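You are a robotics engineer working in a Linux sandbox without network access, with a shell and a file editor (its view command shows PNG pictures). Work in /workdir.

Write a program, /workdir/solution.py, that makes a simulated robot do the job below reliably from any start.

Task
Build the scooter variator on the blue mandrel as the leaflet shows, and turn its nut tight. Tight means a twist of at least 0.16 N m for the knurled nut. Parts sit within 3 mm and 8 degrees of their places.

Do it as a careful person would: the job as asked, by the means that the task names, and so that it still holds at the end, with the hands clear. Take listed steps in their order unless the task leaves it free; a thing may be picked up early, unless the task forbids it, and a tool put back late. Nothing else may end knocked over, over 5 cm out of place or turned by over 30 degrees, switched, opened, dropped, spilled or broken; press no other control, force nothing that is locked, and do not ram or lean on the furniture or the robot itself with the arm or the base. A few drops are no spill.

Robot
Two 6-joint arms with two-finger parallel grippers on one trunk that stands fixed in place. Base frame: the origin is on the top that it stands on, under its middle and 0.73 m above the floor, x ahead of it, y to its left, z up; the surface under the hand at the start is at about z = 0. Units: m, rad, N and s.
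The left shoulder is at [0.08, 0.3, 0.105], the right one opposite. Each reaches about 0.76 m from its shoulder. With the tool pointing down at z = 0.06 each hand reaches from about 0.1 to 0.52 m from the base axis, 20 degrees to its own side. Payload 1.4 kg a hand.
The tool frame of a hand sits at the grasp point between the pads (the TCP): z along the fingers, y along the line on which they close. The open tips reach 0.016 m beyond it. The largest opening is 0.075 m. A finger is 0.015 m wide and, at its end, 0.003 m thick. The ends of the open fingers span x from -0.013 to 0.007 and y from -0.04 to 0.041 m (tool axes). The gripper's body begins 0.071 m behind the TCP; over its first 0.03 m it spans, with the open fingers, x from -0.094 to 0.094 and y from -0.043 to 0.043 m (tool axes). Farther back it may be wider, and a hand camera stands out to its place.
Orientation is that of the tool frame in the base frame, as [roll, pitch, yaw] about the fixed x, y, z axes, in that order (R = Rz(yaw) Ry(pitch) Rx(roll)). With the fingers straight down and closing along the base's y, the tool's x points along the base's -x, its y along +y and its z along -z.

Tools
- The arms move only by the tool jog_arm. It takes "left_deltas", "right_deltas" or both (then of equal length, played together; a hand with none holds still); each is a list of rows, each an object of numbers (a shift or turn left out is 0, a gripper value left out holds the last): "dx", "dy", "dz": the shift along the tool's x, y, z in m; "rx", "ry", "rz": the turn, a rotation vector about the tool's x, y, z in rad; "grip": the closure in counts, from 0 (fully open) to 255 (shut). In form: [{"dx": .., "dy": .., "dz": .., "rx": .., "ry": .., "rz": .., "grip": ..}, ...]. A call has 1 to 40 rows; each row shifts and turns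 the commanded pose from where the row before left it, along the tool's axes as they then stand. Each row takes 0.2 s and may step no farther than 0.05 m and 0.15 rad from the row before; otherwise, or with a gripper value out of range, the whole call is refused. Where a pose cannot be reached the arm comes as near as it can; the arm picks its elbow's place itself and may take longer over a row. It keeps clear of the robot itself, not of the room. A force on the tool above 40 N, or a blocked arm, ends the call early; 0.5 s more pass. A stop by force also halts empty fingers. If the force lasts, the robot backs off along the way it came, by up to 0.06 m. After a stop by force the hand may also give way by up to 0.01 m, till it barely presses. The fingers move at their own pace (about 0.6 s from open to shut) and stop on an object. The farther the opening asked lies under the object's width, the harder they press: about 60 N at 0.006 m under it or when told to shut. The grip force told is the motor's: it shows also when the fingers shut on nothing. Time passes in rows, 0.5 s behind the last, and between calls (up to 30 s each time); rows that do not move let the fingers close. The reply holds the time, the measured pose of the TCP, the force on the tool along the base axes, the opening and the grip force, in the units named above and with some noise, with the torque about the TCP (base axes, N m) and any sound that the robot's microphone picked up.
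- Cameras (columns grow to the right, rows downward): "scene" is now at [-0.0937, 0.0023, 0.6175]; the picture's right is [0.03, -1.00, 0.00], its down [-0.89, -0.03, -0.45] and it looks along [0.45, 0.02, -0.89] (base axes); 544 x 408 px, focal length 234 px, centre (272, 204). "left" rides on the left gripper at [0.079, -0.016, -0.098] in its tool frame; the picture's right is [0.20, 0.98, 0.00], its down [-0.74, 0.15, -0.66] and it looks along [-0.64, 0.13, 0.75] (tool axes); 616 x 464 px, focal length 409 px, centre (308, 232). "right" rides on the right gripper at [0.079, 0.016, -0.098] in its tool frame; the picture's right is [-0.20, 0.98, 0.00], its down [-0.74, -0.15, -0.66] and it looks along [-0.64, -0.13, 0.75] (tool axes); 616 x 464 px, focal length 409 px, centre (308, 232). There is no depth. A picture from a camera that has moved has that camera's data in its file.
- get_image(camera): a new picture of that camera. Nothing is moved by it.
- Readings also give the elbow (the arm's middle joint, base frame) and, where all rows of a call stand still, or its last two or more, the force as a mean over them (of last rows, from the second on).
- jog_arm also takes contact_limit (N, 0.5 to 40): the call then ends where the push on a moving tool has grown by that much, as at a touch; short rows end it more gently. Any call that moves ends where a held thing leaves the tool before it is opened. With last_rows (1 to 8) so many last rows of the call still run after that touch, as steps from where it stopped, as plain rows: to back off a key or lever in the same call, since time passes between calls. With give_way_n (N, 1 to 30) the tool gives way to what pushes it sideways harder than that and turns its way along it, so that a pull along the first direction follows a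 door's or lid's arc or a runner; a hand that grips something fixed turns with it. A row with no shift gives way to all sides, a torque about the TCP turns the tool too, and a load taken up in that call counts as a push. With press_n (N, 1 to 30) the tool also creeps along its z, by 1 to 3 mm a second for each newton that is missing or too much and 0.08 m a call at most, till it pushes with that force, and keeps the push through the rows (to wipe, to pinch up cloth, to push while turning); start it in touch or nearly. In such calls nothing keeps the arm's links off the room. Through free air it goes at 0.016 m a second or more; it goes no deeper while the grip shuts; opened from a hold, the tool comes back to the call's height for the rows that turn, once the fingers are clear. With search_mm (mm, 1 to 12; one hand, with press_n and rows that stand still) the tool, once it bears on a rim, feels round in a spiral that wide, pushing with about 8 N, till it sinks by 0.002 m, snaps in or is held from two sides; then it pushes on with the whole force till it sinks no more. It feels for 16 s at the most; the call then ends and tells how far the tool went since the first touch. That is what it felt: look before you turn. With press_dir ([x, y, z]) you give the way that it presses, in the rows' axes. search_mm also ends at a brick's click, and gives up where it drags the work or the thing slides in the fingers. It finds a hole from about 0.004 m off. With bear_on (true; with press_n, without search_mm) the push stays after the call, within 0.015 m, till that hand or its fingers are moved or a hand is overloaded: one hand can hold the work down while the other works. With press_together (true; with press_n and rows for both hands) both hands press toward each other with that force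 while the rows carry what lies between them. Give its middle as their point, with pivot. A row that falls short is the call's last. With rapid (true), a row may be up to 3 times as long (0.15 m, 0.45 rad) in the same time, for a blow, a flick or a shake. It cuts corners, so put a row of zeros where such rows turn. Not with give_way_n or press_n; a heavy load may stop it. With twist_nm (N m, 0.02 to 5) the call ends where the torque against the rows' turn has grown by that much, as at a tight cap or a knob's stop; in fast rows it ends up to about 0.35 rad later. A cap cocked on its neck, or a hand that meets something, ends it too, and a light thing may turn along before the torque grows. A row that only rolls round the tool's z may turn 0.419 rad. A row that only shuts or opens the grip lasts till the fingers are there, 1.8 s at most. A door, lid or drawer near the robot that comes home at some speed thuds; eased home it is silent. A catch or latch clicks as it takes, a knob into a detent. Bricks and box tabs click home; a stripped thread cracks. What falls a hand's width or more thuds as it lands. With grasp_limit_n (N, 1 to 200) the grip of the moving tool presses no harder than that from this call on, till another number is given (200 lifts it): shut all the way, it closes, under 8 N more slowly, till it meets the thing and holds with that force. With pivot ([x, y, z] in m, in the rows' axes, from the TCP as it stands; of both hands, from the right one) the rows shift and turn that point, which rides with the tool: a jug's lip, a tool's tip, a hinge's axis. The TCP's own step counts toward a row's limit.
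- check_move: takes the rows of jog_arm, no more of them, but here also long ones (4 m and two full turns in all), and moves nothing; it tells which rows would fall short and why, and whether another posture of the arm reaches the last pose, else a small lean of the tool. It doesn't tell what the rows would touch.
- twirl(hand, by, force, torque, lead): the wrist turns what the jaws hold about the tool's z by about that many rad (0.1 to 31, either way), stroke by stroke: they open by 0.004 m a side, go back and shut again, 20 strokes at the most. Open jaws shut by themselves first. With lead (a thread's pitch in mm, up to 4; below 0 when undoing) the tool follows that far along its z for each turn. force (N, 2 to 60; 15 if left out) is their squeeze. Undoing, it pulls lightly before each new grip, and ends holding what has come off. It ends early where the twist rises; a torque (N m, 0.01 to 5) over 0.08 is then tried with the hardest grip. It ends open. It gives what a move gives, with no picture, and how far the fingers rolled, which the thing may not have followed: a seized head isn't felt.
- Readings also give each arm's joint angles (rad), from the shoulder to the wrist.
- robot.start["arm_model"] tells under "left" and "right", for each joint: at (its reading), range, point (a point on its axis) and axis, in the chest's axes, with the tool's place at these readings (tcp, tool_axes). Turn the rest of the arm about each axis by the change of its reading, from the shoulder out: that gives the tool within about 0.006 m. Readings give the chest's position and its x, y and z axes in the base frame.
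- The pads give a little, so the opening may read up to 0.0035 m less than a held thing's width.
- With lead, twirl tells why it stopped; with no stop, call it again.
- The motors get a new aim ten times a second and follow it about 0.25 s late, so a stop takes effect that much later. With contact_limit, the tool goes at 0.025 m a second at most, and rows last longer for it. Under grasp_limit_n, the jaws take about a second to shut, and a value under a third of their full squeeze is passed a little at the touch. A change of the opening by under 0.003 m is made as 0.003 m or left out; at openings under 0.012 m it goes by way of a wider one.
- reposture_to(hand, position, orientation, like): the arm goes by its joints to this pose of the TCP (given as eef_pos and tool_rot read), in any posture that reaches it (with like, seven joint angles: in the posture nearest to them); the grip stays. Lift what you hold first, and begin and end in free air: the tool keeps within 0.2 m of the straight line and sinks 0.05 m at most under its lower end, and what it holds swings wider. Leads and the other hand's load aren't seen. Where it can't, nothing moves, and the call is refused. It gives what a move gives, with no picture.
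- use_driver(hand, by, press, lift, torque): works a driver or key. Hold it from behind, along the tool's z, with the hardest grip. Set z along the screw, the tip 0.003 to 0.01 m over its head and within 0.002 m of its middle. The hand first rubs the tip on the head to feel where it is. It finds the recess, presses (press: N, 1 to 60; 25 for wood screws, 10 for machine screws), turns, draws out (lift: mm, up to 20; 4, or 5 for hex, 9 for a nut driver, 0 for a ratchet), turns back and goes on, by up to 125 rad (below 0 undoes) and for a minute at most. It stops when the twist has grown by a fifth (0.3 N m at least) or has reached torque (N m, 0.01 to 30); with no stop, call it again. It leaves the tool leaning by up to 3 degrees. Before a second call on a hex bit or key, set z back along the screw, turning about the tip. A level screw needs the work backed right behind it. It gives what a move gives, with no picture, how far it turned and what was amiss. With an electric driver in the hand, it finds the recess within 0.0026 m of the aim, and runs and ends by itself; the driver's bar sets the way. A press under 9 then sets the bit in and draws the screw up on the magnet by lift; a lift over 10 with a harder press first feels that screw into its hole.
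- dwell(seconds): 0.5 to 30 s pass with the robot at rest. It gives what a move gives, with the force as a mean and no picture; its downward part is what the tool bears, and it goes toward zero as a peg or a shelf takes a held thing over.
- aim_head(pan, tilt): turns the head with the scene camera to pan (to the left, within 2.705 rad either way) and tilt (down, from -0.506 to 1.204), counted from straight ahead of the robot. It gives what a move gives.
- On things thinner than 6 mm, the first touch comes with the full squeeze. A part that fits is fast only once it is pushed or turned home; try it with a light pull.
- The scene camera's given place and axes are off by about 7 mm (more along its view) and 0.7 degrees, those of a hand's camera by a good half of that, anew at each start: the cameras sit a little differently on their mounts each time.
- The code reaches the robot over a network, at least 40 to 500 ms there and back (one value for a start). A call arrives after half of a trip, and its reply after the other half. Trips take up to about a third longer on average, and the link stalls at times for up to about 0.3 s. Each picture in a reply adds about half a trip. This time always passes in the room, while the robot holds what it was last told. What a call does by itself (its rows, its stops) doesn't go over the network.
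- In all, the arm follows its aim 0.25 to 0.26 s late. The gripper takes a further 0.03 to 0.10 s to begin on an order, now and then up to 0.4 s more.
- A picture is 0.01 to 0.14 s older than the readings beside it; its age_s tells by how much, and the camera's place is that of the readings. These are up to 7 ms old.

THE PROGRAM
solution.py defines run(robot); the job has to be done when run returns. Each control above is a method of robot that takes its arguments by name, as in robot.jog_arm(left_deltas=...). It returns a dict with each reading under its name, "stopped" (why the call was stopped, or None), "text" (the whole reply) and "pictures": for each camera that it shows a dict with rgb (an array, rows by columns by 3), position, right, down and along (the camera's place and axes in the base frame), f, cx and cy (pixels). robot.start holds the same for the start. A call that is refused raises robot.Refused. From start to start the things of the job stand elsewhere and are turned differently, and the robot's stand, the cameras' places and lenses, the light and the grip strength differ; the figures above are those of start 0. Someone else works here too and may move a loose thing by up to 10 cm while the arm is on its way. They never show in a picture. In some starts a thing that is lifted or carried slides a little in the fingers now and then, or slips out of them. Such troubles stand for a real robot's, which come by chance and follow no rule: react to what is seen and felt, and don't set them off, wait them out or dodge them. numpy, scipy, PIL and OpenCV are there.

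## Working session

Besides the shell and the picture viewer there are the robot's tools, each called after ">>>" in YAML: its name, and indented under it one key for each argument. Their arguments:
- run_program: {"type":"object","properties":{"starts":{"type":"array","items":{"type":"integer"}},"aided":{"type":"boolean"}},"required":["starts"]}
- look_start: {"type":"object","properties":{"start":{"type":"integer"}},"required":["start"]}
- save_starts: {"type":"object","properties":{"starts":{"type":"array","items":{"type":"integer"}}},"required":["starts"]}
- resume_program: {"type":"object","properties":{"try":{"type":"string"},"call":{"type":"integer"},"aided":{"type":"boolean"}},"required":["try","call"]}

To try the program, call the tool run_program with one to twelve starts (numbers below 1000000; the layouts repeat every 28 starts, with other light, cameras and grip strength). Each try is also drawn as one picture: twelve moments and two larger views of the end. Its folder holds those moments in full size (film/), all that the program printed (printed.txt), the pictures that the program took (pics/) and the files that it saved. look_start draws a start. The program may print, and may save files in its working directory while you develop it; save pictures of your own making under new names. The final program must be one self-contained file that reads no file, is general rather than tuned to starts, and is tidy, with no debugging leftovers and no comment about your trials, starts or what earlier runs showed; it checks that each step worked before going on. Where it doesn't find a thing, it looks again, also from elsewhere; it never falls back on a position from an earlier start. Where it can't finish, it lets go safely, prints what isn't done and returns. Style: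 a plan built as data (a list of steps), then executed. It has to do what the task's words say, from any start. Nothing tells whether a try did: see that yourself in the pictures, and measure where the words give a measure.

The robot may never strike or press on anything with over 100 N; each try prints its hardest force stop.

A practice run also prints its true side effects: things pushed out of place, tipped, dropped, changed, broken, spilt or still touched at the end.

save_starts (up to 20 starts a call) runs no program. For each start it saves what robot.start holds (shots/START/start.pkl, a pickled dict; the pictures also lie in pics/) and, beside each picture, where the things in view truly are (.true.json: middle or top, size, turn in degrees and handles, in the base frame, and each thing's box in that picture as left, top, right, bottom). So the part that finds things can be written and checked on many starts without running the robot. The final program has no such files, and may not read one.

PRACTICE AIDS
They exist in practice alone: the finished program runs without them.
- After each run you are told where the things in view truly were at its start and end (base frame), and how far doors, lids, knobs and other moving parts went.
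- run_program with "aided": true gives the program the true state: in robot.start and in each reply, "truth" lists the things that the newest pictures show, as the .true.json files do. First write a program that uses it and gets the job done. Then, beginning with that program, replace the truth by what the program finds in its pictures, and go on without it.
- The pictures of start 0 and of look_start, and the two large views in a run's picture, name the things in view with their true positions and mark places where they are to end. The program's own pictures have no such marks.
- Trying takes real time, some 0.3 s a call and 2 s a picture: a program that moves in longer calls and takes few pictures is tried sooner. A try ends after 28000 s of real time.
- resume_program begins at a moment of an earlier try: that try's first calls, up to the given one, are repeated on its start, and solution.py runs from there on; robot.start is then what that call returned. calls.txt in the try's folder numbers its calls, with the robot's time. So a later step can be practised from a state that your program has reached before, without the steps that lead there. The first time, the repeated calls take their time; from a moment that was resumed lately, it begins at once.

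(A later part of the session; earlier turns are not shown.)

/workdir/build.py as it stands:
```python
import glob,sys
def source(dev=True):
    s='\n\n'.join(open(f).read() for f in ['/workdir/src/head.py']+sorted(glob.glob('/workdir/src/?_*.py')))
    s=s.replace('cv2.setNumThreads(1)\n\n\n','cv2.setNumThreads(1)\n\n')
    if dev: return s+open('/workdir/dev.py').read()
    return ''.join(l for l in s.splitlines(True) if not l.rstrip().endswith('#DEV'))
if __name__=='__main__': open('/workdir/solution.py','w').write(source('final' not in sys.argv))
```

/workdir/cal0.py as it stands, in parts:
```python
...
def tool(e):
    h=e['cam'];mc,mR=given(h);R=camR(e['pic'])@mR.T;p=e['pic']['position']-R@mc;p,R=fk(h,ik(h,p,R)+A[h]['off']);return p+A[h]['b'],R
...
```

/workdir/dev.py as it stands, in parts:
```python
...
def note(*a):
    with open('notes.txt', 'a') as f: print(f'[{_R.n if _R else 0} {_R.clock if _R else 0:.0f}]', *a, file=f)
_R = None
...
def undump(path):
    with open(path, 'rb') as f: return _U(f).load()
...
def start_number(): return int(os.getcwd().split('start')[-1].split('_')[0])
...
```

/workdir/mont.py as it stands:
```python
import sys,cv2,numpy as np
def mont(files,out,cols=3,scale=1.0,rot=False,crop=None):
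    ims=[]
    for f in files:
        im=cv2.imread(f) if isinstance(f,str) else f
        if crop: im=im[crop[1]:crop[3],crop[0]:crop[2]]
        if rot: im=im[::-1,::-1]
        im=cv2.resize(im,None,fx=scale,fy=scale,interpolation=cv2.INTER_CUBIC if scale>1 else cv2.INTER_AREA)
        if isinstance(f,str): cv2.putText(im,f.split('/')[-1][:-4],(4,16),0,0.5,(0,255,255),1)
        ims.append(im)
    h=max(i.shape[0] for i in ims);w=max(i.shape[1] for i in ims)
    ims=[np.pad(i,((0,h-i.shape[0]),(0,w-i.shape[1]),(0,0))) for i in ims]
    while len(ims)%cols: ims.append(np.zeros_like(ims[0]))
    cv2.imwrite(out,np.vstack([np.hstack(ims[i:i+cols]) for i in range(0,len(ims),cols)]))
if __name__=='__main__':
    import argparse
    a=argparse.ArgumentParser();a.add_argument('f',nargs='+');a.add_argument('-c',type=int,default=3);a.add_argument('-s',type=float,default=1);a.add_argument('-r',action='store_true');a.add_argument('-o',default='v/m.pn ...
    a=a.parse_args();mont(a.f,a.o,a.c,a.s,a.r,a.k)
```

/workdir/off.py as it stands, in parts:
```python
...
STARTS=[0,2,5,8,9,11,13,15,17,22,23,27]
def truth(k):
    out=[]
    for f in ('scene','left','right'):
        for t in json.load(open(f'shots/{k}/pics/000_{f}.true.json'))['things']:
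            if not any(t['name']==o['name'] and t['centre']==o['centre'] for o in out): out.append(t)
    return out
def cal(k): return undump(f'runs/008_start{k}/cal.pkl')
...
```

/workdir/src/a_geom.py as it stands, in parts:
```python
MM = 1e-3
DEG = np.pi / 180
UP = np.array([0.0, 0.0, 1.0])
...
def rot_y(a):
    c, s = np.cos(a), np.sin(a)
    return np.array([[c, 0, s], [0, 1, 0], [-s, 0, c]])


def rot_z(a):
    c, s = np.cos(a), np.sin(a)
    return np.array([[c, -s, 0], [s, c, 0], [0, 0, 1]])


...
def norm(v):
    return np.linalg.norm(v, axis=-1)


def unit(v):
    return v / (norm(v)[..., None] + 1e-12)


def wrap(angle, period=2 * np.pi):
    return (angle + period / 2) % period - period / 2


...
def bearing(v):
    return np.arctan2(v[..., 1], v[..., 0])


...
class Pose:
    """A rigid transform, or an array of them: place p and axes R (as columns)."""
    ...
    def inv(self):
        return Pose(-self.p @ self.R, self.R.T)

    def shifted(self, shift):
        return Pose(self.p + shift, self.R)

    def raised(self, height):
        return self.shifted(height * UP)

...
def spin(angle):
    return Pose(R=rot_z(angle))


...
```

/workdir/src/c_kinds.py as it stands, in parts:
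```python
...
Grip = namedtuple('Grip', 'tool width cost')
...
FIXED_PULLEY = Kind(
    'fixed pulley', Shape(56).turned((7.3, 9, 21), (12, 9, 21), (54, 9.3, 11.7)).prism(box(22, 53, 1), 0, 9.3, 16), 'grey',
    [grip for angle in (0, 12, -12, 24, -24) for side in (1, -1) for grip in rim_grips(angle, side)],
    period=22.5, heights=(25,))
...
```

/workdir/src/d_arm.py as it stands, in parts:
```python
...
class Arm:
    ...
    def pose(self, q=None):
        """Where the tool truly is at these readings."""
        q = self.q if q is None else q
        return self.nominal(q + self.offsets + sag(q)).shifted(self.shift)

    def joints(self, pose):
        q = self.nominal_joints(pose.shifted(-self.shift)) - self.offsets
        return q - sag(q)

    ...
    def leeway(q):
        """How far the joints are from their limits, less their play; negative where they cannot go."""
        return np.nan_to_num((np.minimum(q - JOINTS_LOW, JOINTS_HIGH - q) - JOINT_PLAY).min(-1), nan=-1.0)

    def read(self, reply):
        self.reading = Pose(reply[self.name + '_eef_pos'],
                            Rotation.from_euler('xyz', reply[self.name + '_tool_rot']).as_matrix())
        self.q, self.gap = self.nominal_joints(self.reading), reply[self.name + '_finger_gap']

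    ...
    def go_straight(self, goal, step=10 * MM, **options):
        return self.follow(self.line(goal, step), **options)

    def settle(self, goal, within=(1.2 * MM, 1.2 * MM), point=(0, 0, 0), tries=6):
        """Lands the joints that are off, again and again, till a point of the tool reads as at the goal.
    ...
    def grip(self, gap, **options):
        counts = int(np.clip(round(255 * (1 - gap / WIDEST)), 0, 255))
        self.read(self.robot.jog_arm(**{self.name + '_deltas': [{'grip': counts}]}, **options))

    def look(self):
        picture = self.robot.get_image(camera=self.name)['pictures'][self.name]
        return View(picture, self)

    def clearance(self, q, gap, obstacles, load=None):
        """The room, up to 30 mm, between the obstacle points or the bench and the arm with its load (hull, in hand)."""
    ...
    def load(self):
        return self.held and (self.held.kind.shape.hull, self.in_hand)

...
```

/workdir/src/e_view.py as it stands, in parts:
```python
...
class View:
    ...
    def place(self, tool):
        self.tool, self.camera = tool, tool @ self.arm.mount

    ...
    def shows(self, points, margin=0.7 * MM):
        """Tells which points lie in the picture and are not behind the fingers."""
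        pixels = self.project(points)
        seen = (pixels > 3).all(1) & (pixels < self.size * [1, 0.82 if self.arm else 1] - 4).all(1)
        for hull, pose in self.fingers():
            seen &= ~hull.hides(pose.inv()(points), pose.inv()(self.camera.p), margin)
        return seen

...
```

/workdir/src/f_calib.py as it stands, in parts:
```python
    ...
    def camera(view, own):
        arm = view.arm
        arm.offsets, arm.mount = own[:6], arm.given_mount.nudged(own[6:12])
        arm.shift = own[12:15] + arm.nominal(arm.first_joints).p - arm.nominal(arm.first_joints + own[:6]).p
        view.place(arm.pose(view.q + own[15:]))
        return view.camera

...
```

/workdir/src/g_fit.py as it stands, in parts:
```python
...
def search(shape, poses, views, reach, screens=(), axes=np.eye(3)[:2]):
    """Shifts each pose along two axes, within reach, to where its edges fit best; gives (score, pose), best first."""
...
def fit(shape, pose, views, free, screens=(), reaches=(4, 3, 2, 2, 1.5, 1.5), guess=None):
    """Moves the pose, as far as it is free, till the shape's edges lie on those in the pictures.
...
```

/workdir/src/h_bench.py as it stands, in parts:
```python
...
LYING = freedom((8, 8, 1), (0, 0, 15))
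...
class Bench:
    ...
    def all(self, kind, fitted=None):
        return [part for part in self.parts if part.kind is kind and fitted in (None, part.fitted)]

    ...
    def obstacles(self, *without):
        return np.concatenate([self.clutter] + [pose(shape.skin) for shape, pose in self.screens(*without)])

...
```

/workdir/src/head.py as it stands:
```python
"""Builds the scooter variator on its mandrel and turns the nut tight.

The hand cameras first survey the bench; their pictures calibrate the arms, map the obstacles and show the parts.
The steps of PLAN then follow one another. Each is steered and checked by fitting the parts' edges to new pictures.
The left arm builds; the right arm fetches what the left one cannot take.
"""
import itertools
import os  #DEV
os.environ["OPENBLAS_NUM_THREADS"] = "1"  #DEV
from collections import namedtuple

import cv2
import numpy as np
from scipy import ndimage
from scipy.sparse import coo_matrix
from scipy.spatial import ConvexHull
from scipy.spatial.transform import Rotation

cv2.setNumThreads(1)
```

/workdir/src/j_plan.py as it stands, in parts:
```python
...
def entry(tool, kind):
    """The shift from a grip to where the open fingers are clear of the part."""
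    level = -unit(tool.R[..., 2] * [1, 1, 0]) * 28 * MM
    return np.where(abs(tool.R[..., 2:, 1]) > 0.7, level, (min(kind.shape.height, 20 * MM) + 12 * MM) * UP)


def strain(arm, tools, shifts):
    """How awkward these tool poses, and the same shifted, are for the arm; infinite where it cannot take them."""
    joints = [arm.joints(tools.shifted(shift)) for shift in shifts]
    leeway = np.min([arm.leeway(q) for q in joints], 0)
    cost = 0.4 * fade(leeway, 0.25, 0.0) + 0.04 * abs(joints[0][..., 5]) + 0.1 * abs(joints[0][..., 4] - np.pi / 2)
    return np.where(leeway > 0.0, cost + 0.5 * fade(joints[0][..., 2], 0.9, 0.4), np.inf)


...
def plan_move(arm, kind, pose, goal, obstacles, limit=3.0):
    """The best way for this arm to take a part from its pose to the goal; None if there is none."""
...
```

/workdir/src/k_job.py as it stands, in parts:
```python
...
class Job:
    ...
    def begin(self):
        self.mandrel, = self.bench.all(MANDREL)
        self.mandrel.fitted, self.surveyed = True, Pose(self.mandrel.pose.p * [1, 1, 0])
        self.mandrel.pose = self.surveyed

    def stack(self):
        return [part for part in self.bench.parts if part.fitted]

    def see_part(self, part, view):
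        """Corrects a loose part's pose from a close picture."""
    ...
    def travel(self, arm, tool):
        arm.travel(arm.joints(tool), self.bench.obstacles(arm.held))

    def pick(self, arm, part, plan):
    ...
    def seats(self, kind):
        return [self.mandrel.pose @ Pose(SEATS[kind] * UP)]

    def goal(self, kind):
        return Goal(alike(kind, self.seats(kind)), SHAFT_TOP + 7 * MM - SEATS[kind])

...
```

View /workdir/v/m.png

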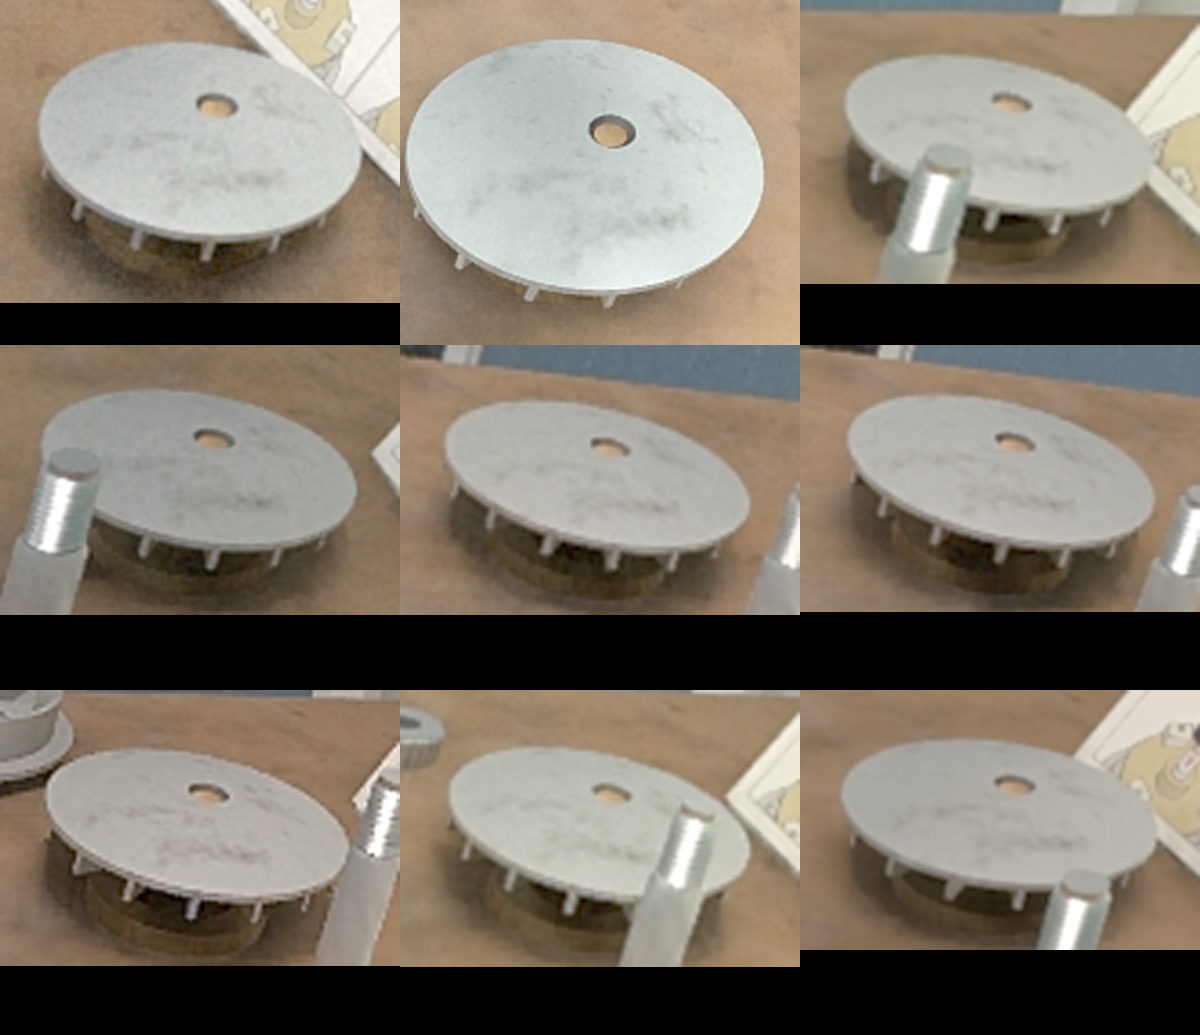

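```bash
cd /workdir && cat > t13.py <<'E'
exec(open('off.py').read())
arms,B=undump('cache/0.pkl');A=arms[0];A.offsets*=0;A.shift*=0
for k in range(28):
    T=truth(k);g=lambda n:next((np.array(t['centre'])-A.base for t in T if n in t['name']),np.zeros(3))
    print(k,[(round(norm(g(n)[:2]),2),round(bearing(g(n))/DEG)) for n in('mandrel','finned')],end='; ')
print()
psi=np.arange(-180,180,10)
for z in (.032,.041,.14):
  for th in (0,5,11,15,20,25):
    print('z',z,'pitch',th)
    for r in (.27,.31,.35,.39,.43,.47,.51):
        row=''
        for p in psi:
            ok=[]
            for side in (1,-1):
                t=Pose(A.base+[r,0,z],rot_z(p*DEG+np.pi))@Pose([.046,0,0],rot_y(-(90+th)*DEG)@rot_z(side*90*DEG))@Pose([.003,0,-.0075])
                q=A.joints(t);ok.append(A.leeway(q)>0)
            row+='.ab#'[ok[0]+2*ok[1]]
        if th in(5,15,25) and z!=.041: print('  ',r,row[:18],row[18:])
E
timeout 500 python t13.py | grep -v "^z 0.041"
```

```text
0 [(np.float64(0.33), -50), (np.float64(0.39), -28)]; 1 [(np.float64(0.36), -42), (np.float64(0.39), -10)]; 2 [(np.float64(0.27), 10), (np.float64(0.41), 29)]; 3 [(np.float64(0.37), -43), (np.float64(0.38), -12)]; 4 [(np.float64(0.4), -44), (np.float64(0.38), -11)]; 5 [(np.float64(0.34), -38), (np.float64(0.4), -6)]; 6 [(np.float64(0.38), -48), (np.float64(0.38), -20)]; 7 [(np.float64(0.38), -42), (np.float64(0.39), -12)]; 8 [(np.float64(0.3), -44), (np.float64(0.33), -10)]; 9 [(np.float64(0.33), -30), (np.float64(0.31), 3)]; 10 [(np.float64(0.29), -38), (np.float64(0.32), 11)]; 11 [(np.float64(0.3), 29), (np.float64(0.49), 45)]; 12 [(np.float64(0.29), -35), (np.float64(0.37), 3)]; 13 [(np.float64(0.33), -31), (np.float64(0.3), 3)]; 14 [(np.float64(0.31), -38), (np.float64(0.36), 5)]; 15 [(np.float64(0.35), -27), (np.float64(0.36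), -2)]; 16 [(np.float64(0.37), -42), (np.float64(0.4), -11)]; 17 [(np.float64(0.34), -30), (np.float64(0.37), -2)]; 18 [(np.float64(0.33), -33), (np.float64(0.33), -3)]; 19 [(np.float64(0.32), -28), (np.float64(0.32), 0)]; 20 [(np.float64(0.33), -30), (np.float64(0.35), 2)]; 21 [(np.float64(0.41), -40), (np.float64(0.39), -13)]; 22 [(np.float64(0.4), -44), (np.float64(0.39), -14)]; 23 [(np.float64(0.37), -44), (np.float64(0.38), -16)]; 24 [(np.float64(0.31), -29), (np.float64(0.38), 2)]; 25 [(np.float64(0.38), -42), (np.float64(0.41), -14)]; 26 [(np.float64(0.37), -44), (np.float64(0.4), -13)]; 27 [(np.float64(0.44), -44), (np.float64(0.37), -12)]; 
z 0.032 pitch 0
z 0.032 pitch 5
   0.27 ............bb.... .....aa...........
   0.31 ............b..... ......a...........
   0.35 .................. ..................
   0.39 ..............a... ....b.............
   0.43 ..............aa.. ...bb.............
   0.47 ..............#a.. ...b#.............
   0.51 .............b#aa. ..bb#a............
z 0.032 pitch 11
z 0.032 pitch 15
   0.27 ...........#aa.a.. ...b.bb#..........
   0.31 ...........aa.aa.. ...bb.bb..........
   0.35 ...........aa.aaa. ..bbb.bb..........
   0.39 ...........a.aa#aa .bb#bb.b..........
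   0.43 ...........a.aa### ####bb.b..........
   0.47 ...........a.a#### #####b.b..........
   0.51 ............aa#### #####bb...........
z 0.032 pitch 20
z 0.032 pitch 25
   0.27 ..........aaaaaaa. ..bbbbbbb.........
   0.31 ..........aaaaaaa. ..bbbbbbb.........
   0.35 ...........aaaaaaa .bbbbbbb..........
   0.39 ...........aaaa### ####bbbb..........
   0.43 ...........aaaa### ####bbbb..........
   0.47 ...........aaaa### ####bbbb..........
   0.51 ............aaa### ####bbb...........
z 0.14 pitch 0
z 0.14 pitch 5
   0.27 .................. ..................
   0.31 ................a. ..b...............
   0.35 ..............b#aa .bb#a.............
   0.39 ..............#### #####.............
   0.43 ..............#### #####.............
   0.47 ..............#### #####.............
   0.51 .............b#### #####a............
z 0.14 pitch 11
z 0.14 pitch 15
   0.27 .............a.a#a #b#b.b............
   0.31 ..............aa## ###bb.............
   0.35 ............a.a### ####b.b...........
   0.39 .............aa### ####bb............
   0.43 .............aa### ####bb............
   0.47 .............a#### #####b............
   0.51 ............aa#### #####bb...........
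z 0.14 pitch 20
z 0.14 pitch 25
   0.27 ............aaaa## ###bbbb...........
   0.31 ............aaaa## ###bbbb...........
   0.35 ............aaaa## ###bbbb...........
   0.39 ............aaa### ####bbb...........
   0.43 ............aaa### ####bbb...........
   0.47 ............aaa### ####bbb...........
   0.51 ............aaa### ####bbb...........
```

```bash
cd /workdir && cat > t14.py <<'E'
exec(open('off.py').read())
np.set_printoptions(precision=1,suppress=True,linewidth=200)
def rim(angle,side,pitch,past):
    "lower pad's point `past` mm behind its tip lies on the fin's lower outer corner"
    w=12/np.cos(pitch*DEG)+past*.45
    return Grip(Pose([.053,0,0],rot_z(angle*DEG)@rot_y(-(90+pitch)*DEG)@rot_z(side*90*DEG))@Pose([0,-side*w/2*MM,(past-15.5)*MM]),w*MM,0)
for k in map(int,sys.argv[1:]):
    arms,B=undump(f'cache/{k}.pkl');J=object.__new__(Job);J.bench=B;J.arms=J.left,J.right=arms;J.begin();A=J.left
    kind=FIXED_PULLEY;part,=B.all(kind);O=B.obstacles(part);goal=J.goal(kind)
    print('start',k)
    for pitch in (15,20,25,30):
        out=[]
        for side in (1,-1):
            g=rim(0,side,pitch,3)
            tools=Pose.stack([part.pose@spin(a*DEG)@g.tool for a in range(0,360,5)]);s=strain(A,tools,(0,entry(tools,kind),.035*UP))
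            r=[min(A.clearance(A.joints(t),g.width+.01,O),A.clearance(A.joints(t.shifted(entry(t,kind))),g.width+.01,O))*1e3 for t in (tools[i] for i in np.flatnonzero(s<9))]
            tools=Pose.stack([J.seats(kind)[0]@spin(a*DEG)@g.tool for a in range(0,360,5)]);s=strain(A,tools,(0,goal.lift*UP))
            r2=[A.clearance(A.joints(t.raised(.003)),g.width+.007,O)*1e3 for t in (tools[i] for i in np.flatnonzero(s<9))]
            out.append(f'pick {sum(x>1 for x in r):2d}/{len(r):2d} {max(r+[-99]):5.1f} place {sum(x>1 for x in r2):2d}/{len(r2):2d} {max(r2+[-99]):5.1f}')
        print('  ',pitch,' | '.join(out))
print(rim(0,1,20,3).tool.p,rim(0,1,20,3).tool.R,rim(0,-1,20,3).tool.p)
E
timeout 500 python t14.py 0 2 5 8 9 11 13 15 17 22 23 27
```

```text
start 0
   15 pick  0/10  -7.9 place  0/ 8  -1.2 | pick  0/ 6 -16.7 place  3/ 4   5.7
   20 pick  0/11  -0.7 place  0/10   0.9 | pick  0/12  -9.8 place  6/10   5.4
   25 pick  1/13   6.3 place  6/11   5.1 | pick  0/14  -4.7 place 11/11   5.0
   30 pick  2/17   7.8 place 13/13   4.7 | pick  2/16   2.9 place 13/13   4.7
start 2
   15 pick  1/11   1.2 place  1/ 2   4.7 | pick  0/14 -11.3 place  4/ 6   5.6
   20 pick  6/16  14.3 place  6/ 7   5.4 | pick  0/16  -7.2 place  7/ 8   5.4
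   25 pick  6/20  18.5 place  7/ 8   5.1 | pick  0/20  -2.4 place  8/ 8   5.1
   30 pick  7/20  18.6 place 10/10   4.7 | pick  2/20   3.5 place 10/10   4.7
start 5
   15 pick  0/10  -3.9 place  1/ 5   5.6 | pick  0/13  -8.4 place  0/ 9   0.8
   20 pick  6/17  13.5 place  9/10   5.5 | pick  0/14  -2.7 place  3/10   5.4
   25 pick 12/20  17.7 place 11/12   5.1 | pick  3/19   6.4 place 11/11   5.0
   30 pick 17/20  17.8 place 15/16   4.7 | pick 10/19  16.7 place 13/14   4.7
start 8
   15 pick  1/ 6   2.4 place  1/ 5   1.5 | pick  0/ 7 -16.5 place  0/ 5   0.6
   20 pick  2/10  13.5 place  4/ 8   5.4 | pick  0/10 -10.8 place  4/ 9   5.4
   25 pick  4/12  15.6 place  6/10   5.1 | pick  0/12  -3.1 place 10/10   5.0
   30 pick  8/14  17.8 place 11/12   4.7 | pick  4/14   2.7 place 12/12   4.7
start 9
   15 pick  0/ 3 -16.9 place  1/ 5   1.0 | pick  0/ 8 -12.3 place  0/ 8  -1.9
   20 pick  0/10  -7.8 place  3/10   4.6 | pick  0/10  -5.7 place  9/ 9   5.4
   25 pick  1/11   1.3 place  6/10   5.1 | pick  0/12   0.6 place 11/11   5.1
   30 pick  5/13   8.5 place 13/14   4.7 | pick  6/13   6.5 place 13/13   4.7
start 11
   15 pick  0/17  -6.8 place  1/ 2   5.7 | pick  0/20 -11.4 place  1/ 7   3.3
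   20 pick  0/21  -5.3 place  5/ 8   5.4 | pick  0/20  -5.5 place  9/ 9   5.4
   25 pick  2/21   1.3 place 10/10   5.1 | pick  0/20  -0.4 place  9/ 9   5.1
   30 pick  5/21  10.3 place 12/12   4.7 | pick  3/19   6.3 place 11/11   4.7
start 13
   15 pick  0/ 3 -10.7 place  1/ 5   5.6 | pick  0/ 8   0.3 place  0/ 8  -1.2
   20 pick  0/10   0.1 place  3/ 9   5.4 | pick  1/10   1.3 place  9/ 9   5.1
   25 pick  3/12   9.3 place  7/11   5.1 | pick  1/12   2.4 place 10/10   5.1
   30 pick  7/13  13.8 place 11/12   4.7 | pick  6/13   7.4 place 13/13   4.7
start 15
   15 pick  0/ 2  -8.3 place  4/ 4   5.6 | pick  0/10  -9.4 place  3/ 9   5.7
   20 pick  1/11   1.9 place  6/11   5.4 | pick  0/11  -2.2 place  4/10   5.4
   25 pick  0/12   0.9 place  7/12   5.1 | pick  1/12   3.4 place 11/11   5.1
   30 pick  3/15  12.5 place 11/15   4.7 | pick  5/14  10.3 place 16/16   4.7
start 17
   15 pick  2/ 5   4.5 place  4/ 5   5.6 | pick  0/10 -17.1 place  1/ 8   1.6
   20 pick 10/12   8.5 place  6/ 9   5.4 | pick  0/12  -6.8 place 10/10   5.4
   25 pick 12/12  12.6 place  7/11   5.1 | pick  0/12  -3.5 place 10/10   5.1
   30 pick 13/14  16.1 place 10/13   4.7 | pick  3/14   6.4 place 14/14   4.7
start 22
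   15 pick  0/10 -11.1 place  7/15   3.3 | pick  0/10  -5.2 place 13/16   5.7
   20 pick  0/13  -4.6 place 18/19   5.4 | pick  0/13  -0.6 place 20/20   5.4
   25 pick  2/16   2.5 place 19/19   5.1 | pick  3/15   2.1 place 19/19   5.1
   30 pick  7/19  13.5 place 19/19   4.7 | pick 10/20   8.4 place 19/19   4.7
start 23
   15 pick  0/ 4  -7.7 place  2/ 5   4.7 | pick  0/10 -12.3 place  8/10   5.7
   20 pick  2/12   6.4 place  7/12   5.4 | pick  0/11  -9.7 place 13/13   5.4
   25 pick  4/12   7.3 place  9/14   5.1 | pick  0/13  -3.3 place 14/14   5.1
   30 pick  8/15  13.6 place 18/19   4.7 | pick  4/16   4.0 place 19/19   4.7
start 27
   15 pick  0/ 5 -10.7 place 18/18   5.7 | pick  1/ 9   1.7 place 17/21   5.7
   20 pick  4/11  13.1 place 20/20   5.4 | pick  1/11   1.7 place 20/20   5.4
   25 pick  6/13  17.3 place 19/19   5.1 | pick  3/13   6.9 place 20/20   5.1
   30 pick  9/14  17.4 place 19/19   4.7 | pick  8/17  11.7 place 19/19   4.7
[ 0.1 -0.   0. ] [[-0.   0.3 -0.9]
 [ 1.   0.   0. ]
 [ 0.  -0.9 -0.3]] [0.1 0.  0. ]
```

```bash
cd /workdir && cat > t15.py <<'E'
exec(open('off.py').read())
for k in STARTS:
    arms,views=cal(k);_,B=undump(f'cache/{k}.pkl');p,=B.all(FIXED_PULLEY);t=[t for t in truth(k) if 'finned' in t['name']][0]
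    c=sorted((np.arcsin((v.camera.p-p.pose.p)[2]/norm(v.camera.p-p.pose.p))*norm(v.camera.p-p.pose.p),i) for i,v in enumerate(views) if v.arm and v.shows(p.pose(FIXED_PULLEY.shape.points)).mean()>.9)
    out=[]
    for _,i in c[:3]:
        v=views[i];f=max((fit(FIXED_PULLEY.shape,search(FIXED_PULLEY.shape,[p.pose@spin(a*DEG)],[v],.006)[0][1],[v],LYING) for a in np.arange(0,22.5,2.5)),key=lambda f:f.score)
        out.append((round(wrap(f.pose.yaw/DEG-t['yaw'],22.5),1),round(f.score,2)))
    print(k,t['yaw'],round(wrap(p.pose.yaw/DEG-t['yaw'],22.5),1),np.array(out).ravel())
E
timeout 500 python t15.py; cat shots/0/pics/000_left.true.json | python -c "
import json,sys
for t in json.load(sys.stdin)['things']: print(t)" | cut -c1-250 | head -20
```

```text
0 -93.0 -0.8 [-2.7  0.6 -3.1  0.5  4.7  0.7]
2 -90.0 -5.0 [-2.2  0.7 -7.8  0.7  2.5  0.9]
5 -96.0 1.1 [-1.4  0.5 -3.8  0.6 -7.5  0.7]
8 -81.0 -2.0 [-0.7  0.5 -1.2  0.6 -2.   0.8]
9 -77.0 -3.8 [-2.5  0.5 -0.4  0.5 -2.6  0.6]
11 -61.0 -3.1 [-2.7  0.6 -2.9  0.6 -2.9  0.7]
13 -81.0 5.6 [-1.9  0.5  0.1  0.7 -9.7  0.8]
15 -92.0 -0.0 [-1.3  0.6 -1.7  0.5 -0.   0.6]
17 -101.0 -8.0 [-1.   0.5  3.2  0.5 10.8  0.7]
22 -87.0 -1.4 [-1.3  0.4  2.1  0.7 -1.4  0.8]
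23 -91.0 7.1 [ 1.6  0.5 -5.1  0.6 -7.7  0.7]
27 -103.0 -0.1 [-1.5  0.6  9.9  0.7  2.9  0.7]
{'name': 'blue mandrel', 'centre': [0.275, 0.045, 0.065], 'size': [0.11, 0.11, 0.13], 'yaw': -90.0, 'tilt': 0, 'foot_top_z': [0.0, 0.13]}
{'name': 'finned fixed pulley', 'centre': [0.402, 0.12, 0.036], 'size': [0.108, 0.108, 0.021], 'yaw': -93.0, 'tilt': 0, 'foot_top_z': [0.025, 0.046], 'box': [0, 0, 44, 151]}
{'name': 'brass shim', 'centre': [0.25, 0.141, 0.017], 'size': [0.024, 0.024, 0.004], 'yaw': -88.0, 'tilt': 0, 'foot_top_z': [0.015, 0.019]}
{'name': 'steel boss', 'centre': [0.347, 0.294, 0.017], 'size': [0.024, 0.024, 0.034], 'yaw': -45.0, 'tilt': 0, 'foot_top_z': [0.0, 0.034], 'box': [311, 0, 370, 24]}
{'name': 'sliding pulley', 'centre': [0.237, 0.26, 0.024], 'size': [0.108, 0.108, 0.047], 'yaw': -3.0, 'tilt': 0, 'foot_top_z': [0.0, 0.047]}
{'name': 'orange roller', 'centre': [0.42, -0.02, 0.01], 'size': [0.02, 0.015, 0.02], 'yaw': 79.0, 'tilt': 0, 'foot_top_z': [0.0, 0.02]}
{'name': 'orange roller', 'centre': [0.016, -0.137, 0.01], 'size': [0.02, 0.015, 0.02], 'yaw': 27.0, 'tilt': 0, 'foot_top_z': [0.0, 0.02]}
{'name': 'orange roller', 'centre': [0.27, -0.094, 0.01], 'size': [0.02, 0.015, 0.02], 'yaw': 146.0, 'tilt': 0, 'foot_top_z': [0.0, 0.02]}
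{'name': 'orange roller', 'centre': [0.076, -0.026, 0.01], 'size': [0.02, 0.015, 0.02], 'yaw': 45.0, 'tilt': 0, 'foot_top_z': [0.0, 0.02]}
{'name': 'orange roller', 'centre': [0.117, -0.163, 0.01], 'size': [0.02, 0.015, 0.02], 'yaw': 153.0, 'tilt': 0, 'foot_top_z': [0.0, 0.02]}
{'name': 'orange roller', 'centre': [0.281, -0.038, 0.01], 'size': [0.02, 0.015, 0.02], 'yaw': 26.0, 'tilt': 0, 'foot_top_z': [0.0, 0.02]}
{'name': 'gold ramp plate', 'centre': [0.359, -0.176, 0.009], 'size': [0.083, 0.082, 0.018], 'yaw': 114.0, 'tilt': 0, 'foot_top_z': [0.0, 0.018]}
{'name': 'white slide', 'centre': [0.361, 0.0, 0.009], 'size': [0.012, 0.019, 0.017], 'yaw': 108.0, 'tilt': 0, 'foot_top_z': [0.0, 0.017]}
{'name': 'white slide', 'centre': [0.116, -0.116, 0.009], 'size': [0.012, 0.019, 0.017], 'yaw': -112.0, 'tilt': 0, 'foot_top_z': [0.0, 0.017]}
{'name': 'white slide', 'centre': [0.448, 0.03, 0.009], 'size': [0.012, 0.019, 0.017], 'yaw': -6.0, 'tilt': 0, 'foot_top_z': [0.0, 0.017]}
{'name': 'dark spacer', 'centre': [0.153, -0.017, 0.005], 'size': [0.026, 0.026, 0.01], 'yaw': 89.0, 'tilt': 0, 'foot_top_z': [0.0, 0.01]}
```

```bash
cd /workdir && cat > x1.py <<'E'

def rim(side,pitch,past):
    w=12/np.cos(pitch*DEG)+past*.45
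    return Grip(Pose([.053,0,0],rot_y(-(90+pitch)*DEG)@rot_z(side*90*DEG))@Pose([0,-side*w/2*MM,(past-15.5)*MM]),w*MM,0)
def fins(n,pitch):
    half=(n-1)*11.25*DEG;w=2*(53*np.sin(half)+np.cos(half));c,s=np.cos(pitch*DEG),np.sin(pitch*DEG)
    return Grip(spin(half)@Pose([np.sqrt(54**2-w*w/4)*MM,0,.0093],[[-s,0,-c],[0,1,0],[c,0,-s]])@Pose([-.0078,0,-.0055]),w*MM,0)
VAR={2:('rim',20,3),17:('rim',20,6),5:('rim',25,3),0:('rim',30,3),8:('rim',30,5),9:('rim',40,3),13:('rim',35,2),11:('fin',2,45),15:('fin',2,55),22:('fin',1,45),23:('fin',4,55),27:('fin',2,45)}
def entry(tool,kind):
    return -unit(tool.R[...,2]*[1,1,0])*20*MM
def variant(k):
    v=VAR[k];FIXED_PULLEY.grips=[rim(s,*v[1:]) for s in(1,-1)] if v[0]=='rim' else [fins(*v[1:])]
def experiment(job):
    k=start_number();variant(k);arm=job.left;kind=FIXED_PULLEY;part,=job.bench.all(kind)
    tr=lambda:[(np.array(t['centre'])*1e3,t['tilt'],t['yaw']) for t in _R.truth if 'pulley' in t['name'] and 'sliding' not in t['name']]
    yaw=[t for t in _R.start['truth'] if 'finned' in t['name']][0]['yaw']*DEG
    part.pose=Pose(part.pose.p,rot_z(yaw))
    plan=plan_move(arm,kind,part.pose,job.goal(kind),job.bench.obstacles(part),9);note(VAR[k],plan.cost)
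    tool=plan.pick.tool;on=part.pose.inv()@tool;out=entry(tool,kind)
    arm.grip(plan.grip.width+OPENING);job.travel(arm,tool.shifted(out));arm.settle(tool.shifted(out),point=(0,0,.012))
    job.see_part(part,arm.look());part.pose=Pose(part.pose.p,rot_z(yaw));tool=part.pose@on
    arm.settle(tool.shifted(out),point=(0,0,.012))
    arm.go_straight(tool,8*MM,learn=.3);note('at',(tool-arm.pose())*1e3);arm.settle(tool,point=(0,0,.012),tries=2);note('at',(tool-arm.pose())*1e3);arm.look();note(tr())
    arm.grip(0);note('gap',arm.gap*1e3,plan.grip.width*1e3,(tool-arm.pose())*1e3);arm.look();note(tr())
    arm.go_straight(tool.raised(.04),5*MM);note('gap',arm.gap*1e3,(tool-arm.pose())*1e3);arm.look();note(tr())
    job.robot.dwell(seconds=25);arm.look();note(tr())
    arm.go_straight(tool.raised(.12),30*MM);arm.go_straight(tool.raised(.05),30*MM);arm.look();note(tr(),arm.gap*1e3)
PLAN=[PLAN[0],Step('x',experiment,())]
E
cat > t16.py <<'E'
exec(open('off.py').read());exec(open('x1.py').read())
for k in STARTS:
    arms,B=undump(f'cache/{k}.pkl');J=object.__new__(Job);J.bench=B;J.arms=J.left,J.right=arms;J.begin();variant(k);kind=FIXED_PULLEY;part,=B.all(kind)
    part.pose=Pose(part.pose.p,rot_z([t for t in truth(k) if 'finned' in t['name']][0]['yaw']*DEG))
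    plan=plan_move(J.left,kind,part.pose,J.goal(kind),B.obstacles(part),9)
    print(k,VAR[k],plan and (round(plan.cost,2),plan.place.spare,J.left.joints(plan.pick.tool)/DEG,J.left.joints(plan.place.tool)/DEG))
E
timeout 500 python t16.py
```

```text
0 ('rim', 30, 3) None
2 ('rim', 20, 3) (np.float64(1.26), np.float64(0.0), array([-61.5,  32.3, 111.2,  20.5,  19.2,  16.8]), array([-63.7,  -0.6, 154.5,  16.3,  18.7,  10.5]))
5 ('rim', 25, 3) (np.float64(0.75), np.float64(0.0), array([ -7.4,   4.6, 165.6, -50.2,  76.6,  77.4]), array([ -1.5,   4.4, 150.2,  -7.6,  31. ,  35.3]))
8 ('rim', 30, 5) (np.float64(1.0), np.float64(0.0), array([-24.1,  36. ,  98.2,  69.1,  32.9, -30. ]), array([  2.2, -15.7, 161.6,  -2.9,  38. ,  41. ]))
9 ('rim', 40, 3) None
11 ('fin', 2, 45) (np.float64(0.74), np.float64(0.0), array([-72.9,  56.5,  58.4,  70.9,  43.1,  73.4]), array([ 14.4,   2.2, 142.1,  35.6, 132.2, -88.1]))
13 ('rim', 35, 2) (np.float64(0.71), np.float64(0.0), array([-45.3,   1.5, 141.7,  23.4,  35.2,  15.8]), array([ -7.4,  -0.6, 142. ,  16.9,  37. ,  26. ]))
15 ('fin', 2, 55) None
17 ('rim', 20, 6) (np.float64(1.13), np.float64(0.0), array([-36. ,  10.9, 152. , -29.7,  27.3,  47.3]), array([-11.9,   7.1, 148.1,  -5.1,  21.4,  28.7]))
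22 ('fin', 1, 45) None
23 ('fin', 4, 55) (np.float64(0.68), np.float64(0.0), array([-13.8,   4.5, 135.1,  25.1,  54.5, 115.1]), array([ 73.9,  13. , 122.1,  39.7, 122.1, -93.6]))
27 ('fin', 2, 45) (np.float64(0.61), np.float64(0.0), array([-24.4,  23.6, 117.5,  44.7,  43.3,  87.7]), array([  69.6,   26.2,  111.1,   35.9,  132.5, -100. ]))
```

```bash
cd /workdir && cat > t16.py <<'E'
exec(open('off.py').read());exec(open('x1.py').read())
V=[('rim',20,3),('rim',25,3),('rim',30,3),('rim',35,2),('rim',40,3),('fin',1,45),('fin',2,40),('fin',2,45),('fin',2,55),('fin',3,50),('fin',4,45),('fin',4,55),('fin',4,62)]
print(V)
for k in STARTS:
    arms,B=undump(f'cache/{k}.pkl');J=object.__new__(Job);J.bench=B;J.arms=J.left,J.right=arms;J.begin();kind=FIXED_PULLEY;part,=B.all(kind)
    part.pose=Pose(part.pose.p,rot_z([t for t in truth(k) if 'finned' in t['name']][0]['yaw']*DEG));row=[]
    for v in V:
        VAR[k]=v;variant(k);plan=plan_move(J.left,kind,part.pose,J.goal(kind),B.obstacles(part),9);row.append(f'{plan.cost:5.2f}' if plan else '  -  ')
    print(f'{k:2d}',*row,flush=True)
E
timeout 500 python t16.py
```

```text
[('rim', 20, 3), ('rim', 25, 3), ('rim', 30, 3), ('rim', 35, 2), ('rim', 40, 3), ('fin', 1, 45), ('fin', 2, 40), ('fin', 2, 45), ('fin', 2, 55), ('fin', 3, 50), ('fin', 4, 45), ('fin', 4, 55), ('fin', 4, 62)]
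 0   -     -     -     -     -    0.81   -     -    0.49   -     -     -    0.34
 2  1.26  1.11  0.91  1.01   -    0.72  1.18  0.63  0.54  0.49  0.49  0.39  0.31
 5  1.30  0.75  0.86  0.65   -    0.70   -    0.72  0.51  0.41  0.59  0.35  0.41
 8   -    0.90  0.94  0.73   -    1.27   -    0.77  0.48  0.59  1.10  0.33  0.31
 9   -     -    0.94  1.03   -    0.78   -    0.76  0.54  0.46  0.90  0.51  0.39
11   -    1.02  0.87  0.65   -     -    1.48  0.74  0.51   -     -    0.34  0.33
13   -     -    0.86  0.71   -    0.69   -    0.67  0.50  0.41  0.46  0.38  0.33
15   -     -    0.86  1.02   -     -     -     -     -     -     -     -     -  
17  1.00  0.91  0.88  0.65   -    0.72   -    0.73  0.50  0.40   -    0.31  0.34
22   -    1.03  0.78  0.68   -     -     -     -    0.51  0.57  0.76  0.69  0.41
23   -     -    0.89  0.68   -    0.76   -    0.85  0.51  0.44  0.77  0.68  0.41
27  0.98  0.65  0.80  0.61   -    0.98   -    0.61  0.51  0.64  0.47  0.33  0.35
```

```bash
cd /workdir && python - <<'E'
import re
s=open('x1.py').read()
s=re.sub(r"VAR=\{.*\}\n","VAR={2:('rim',20,3),17:('rim',20,6),5:('rim',25,3),9:('rim',30,3),15:('rim',30,3),13:('rim',35,2),27:('rim',25,5),0:('fin',2,55),8:('fin',4,55),11:('fin',4,62),22:('fin',2,55),23:('fin',1,45)}\n",s)
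s=s.replace("[t for t in _R.start['truth'] if 'finned' in t['name']][0]['yaw']*DEG","[t for t in json.load(open(f'/workdir/shots/{k}/pics/000_scene.true.json'))['things'] if 'finned' in t['name']][0]['yaw']*DEG")
open('x1.py','w').write(s)
E
cat > mk.py <<'E'
"python mk.py EXTRA.py '{cfg}': dev build with an extra script appended"
import build,sys
s=build.source()
if sys.argv[1]!='-': s+=open(sys.argv[1]).read()
open('solution.py','w').write(s);open('cfg.json','w').write(sys.argv[2])
E
python mk.py x1.py '{"cache":1,"views":1}' && python -c "import solution"
```

```text
(no output)
```

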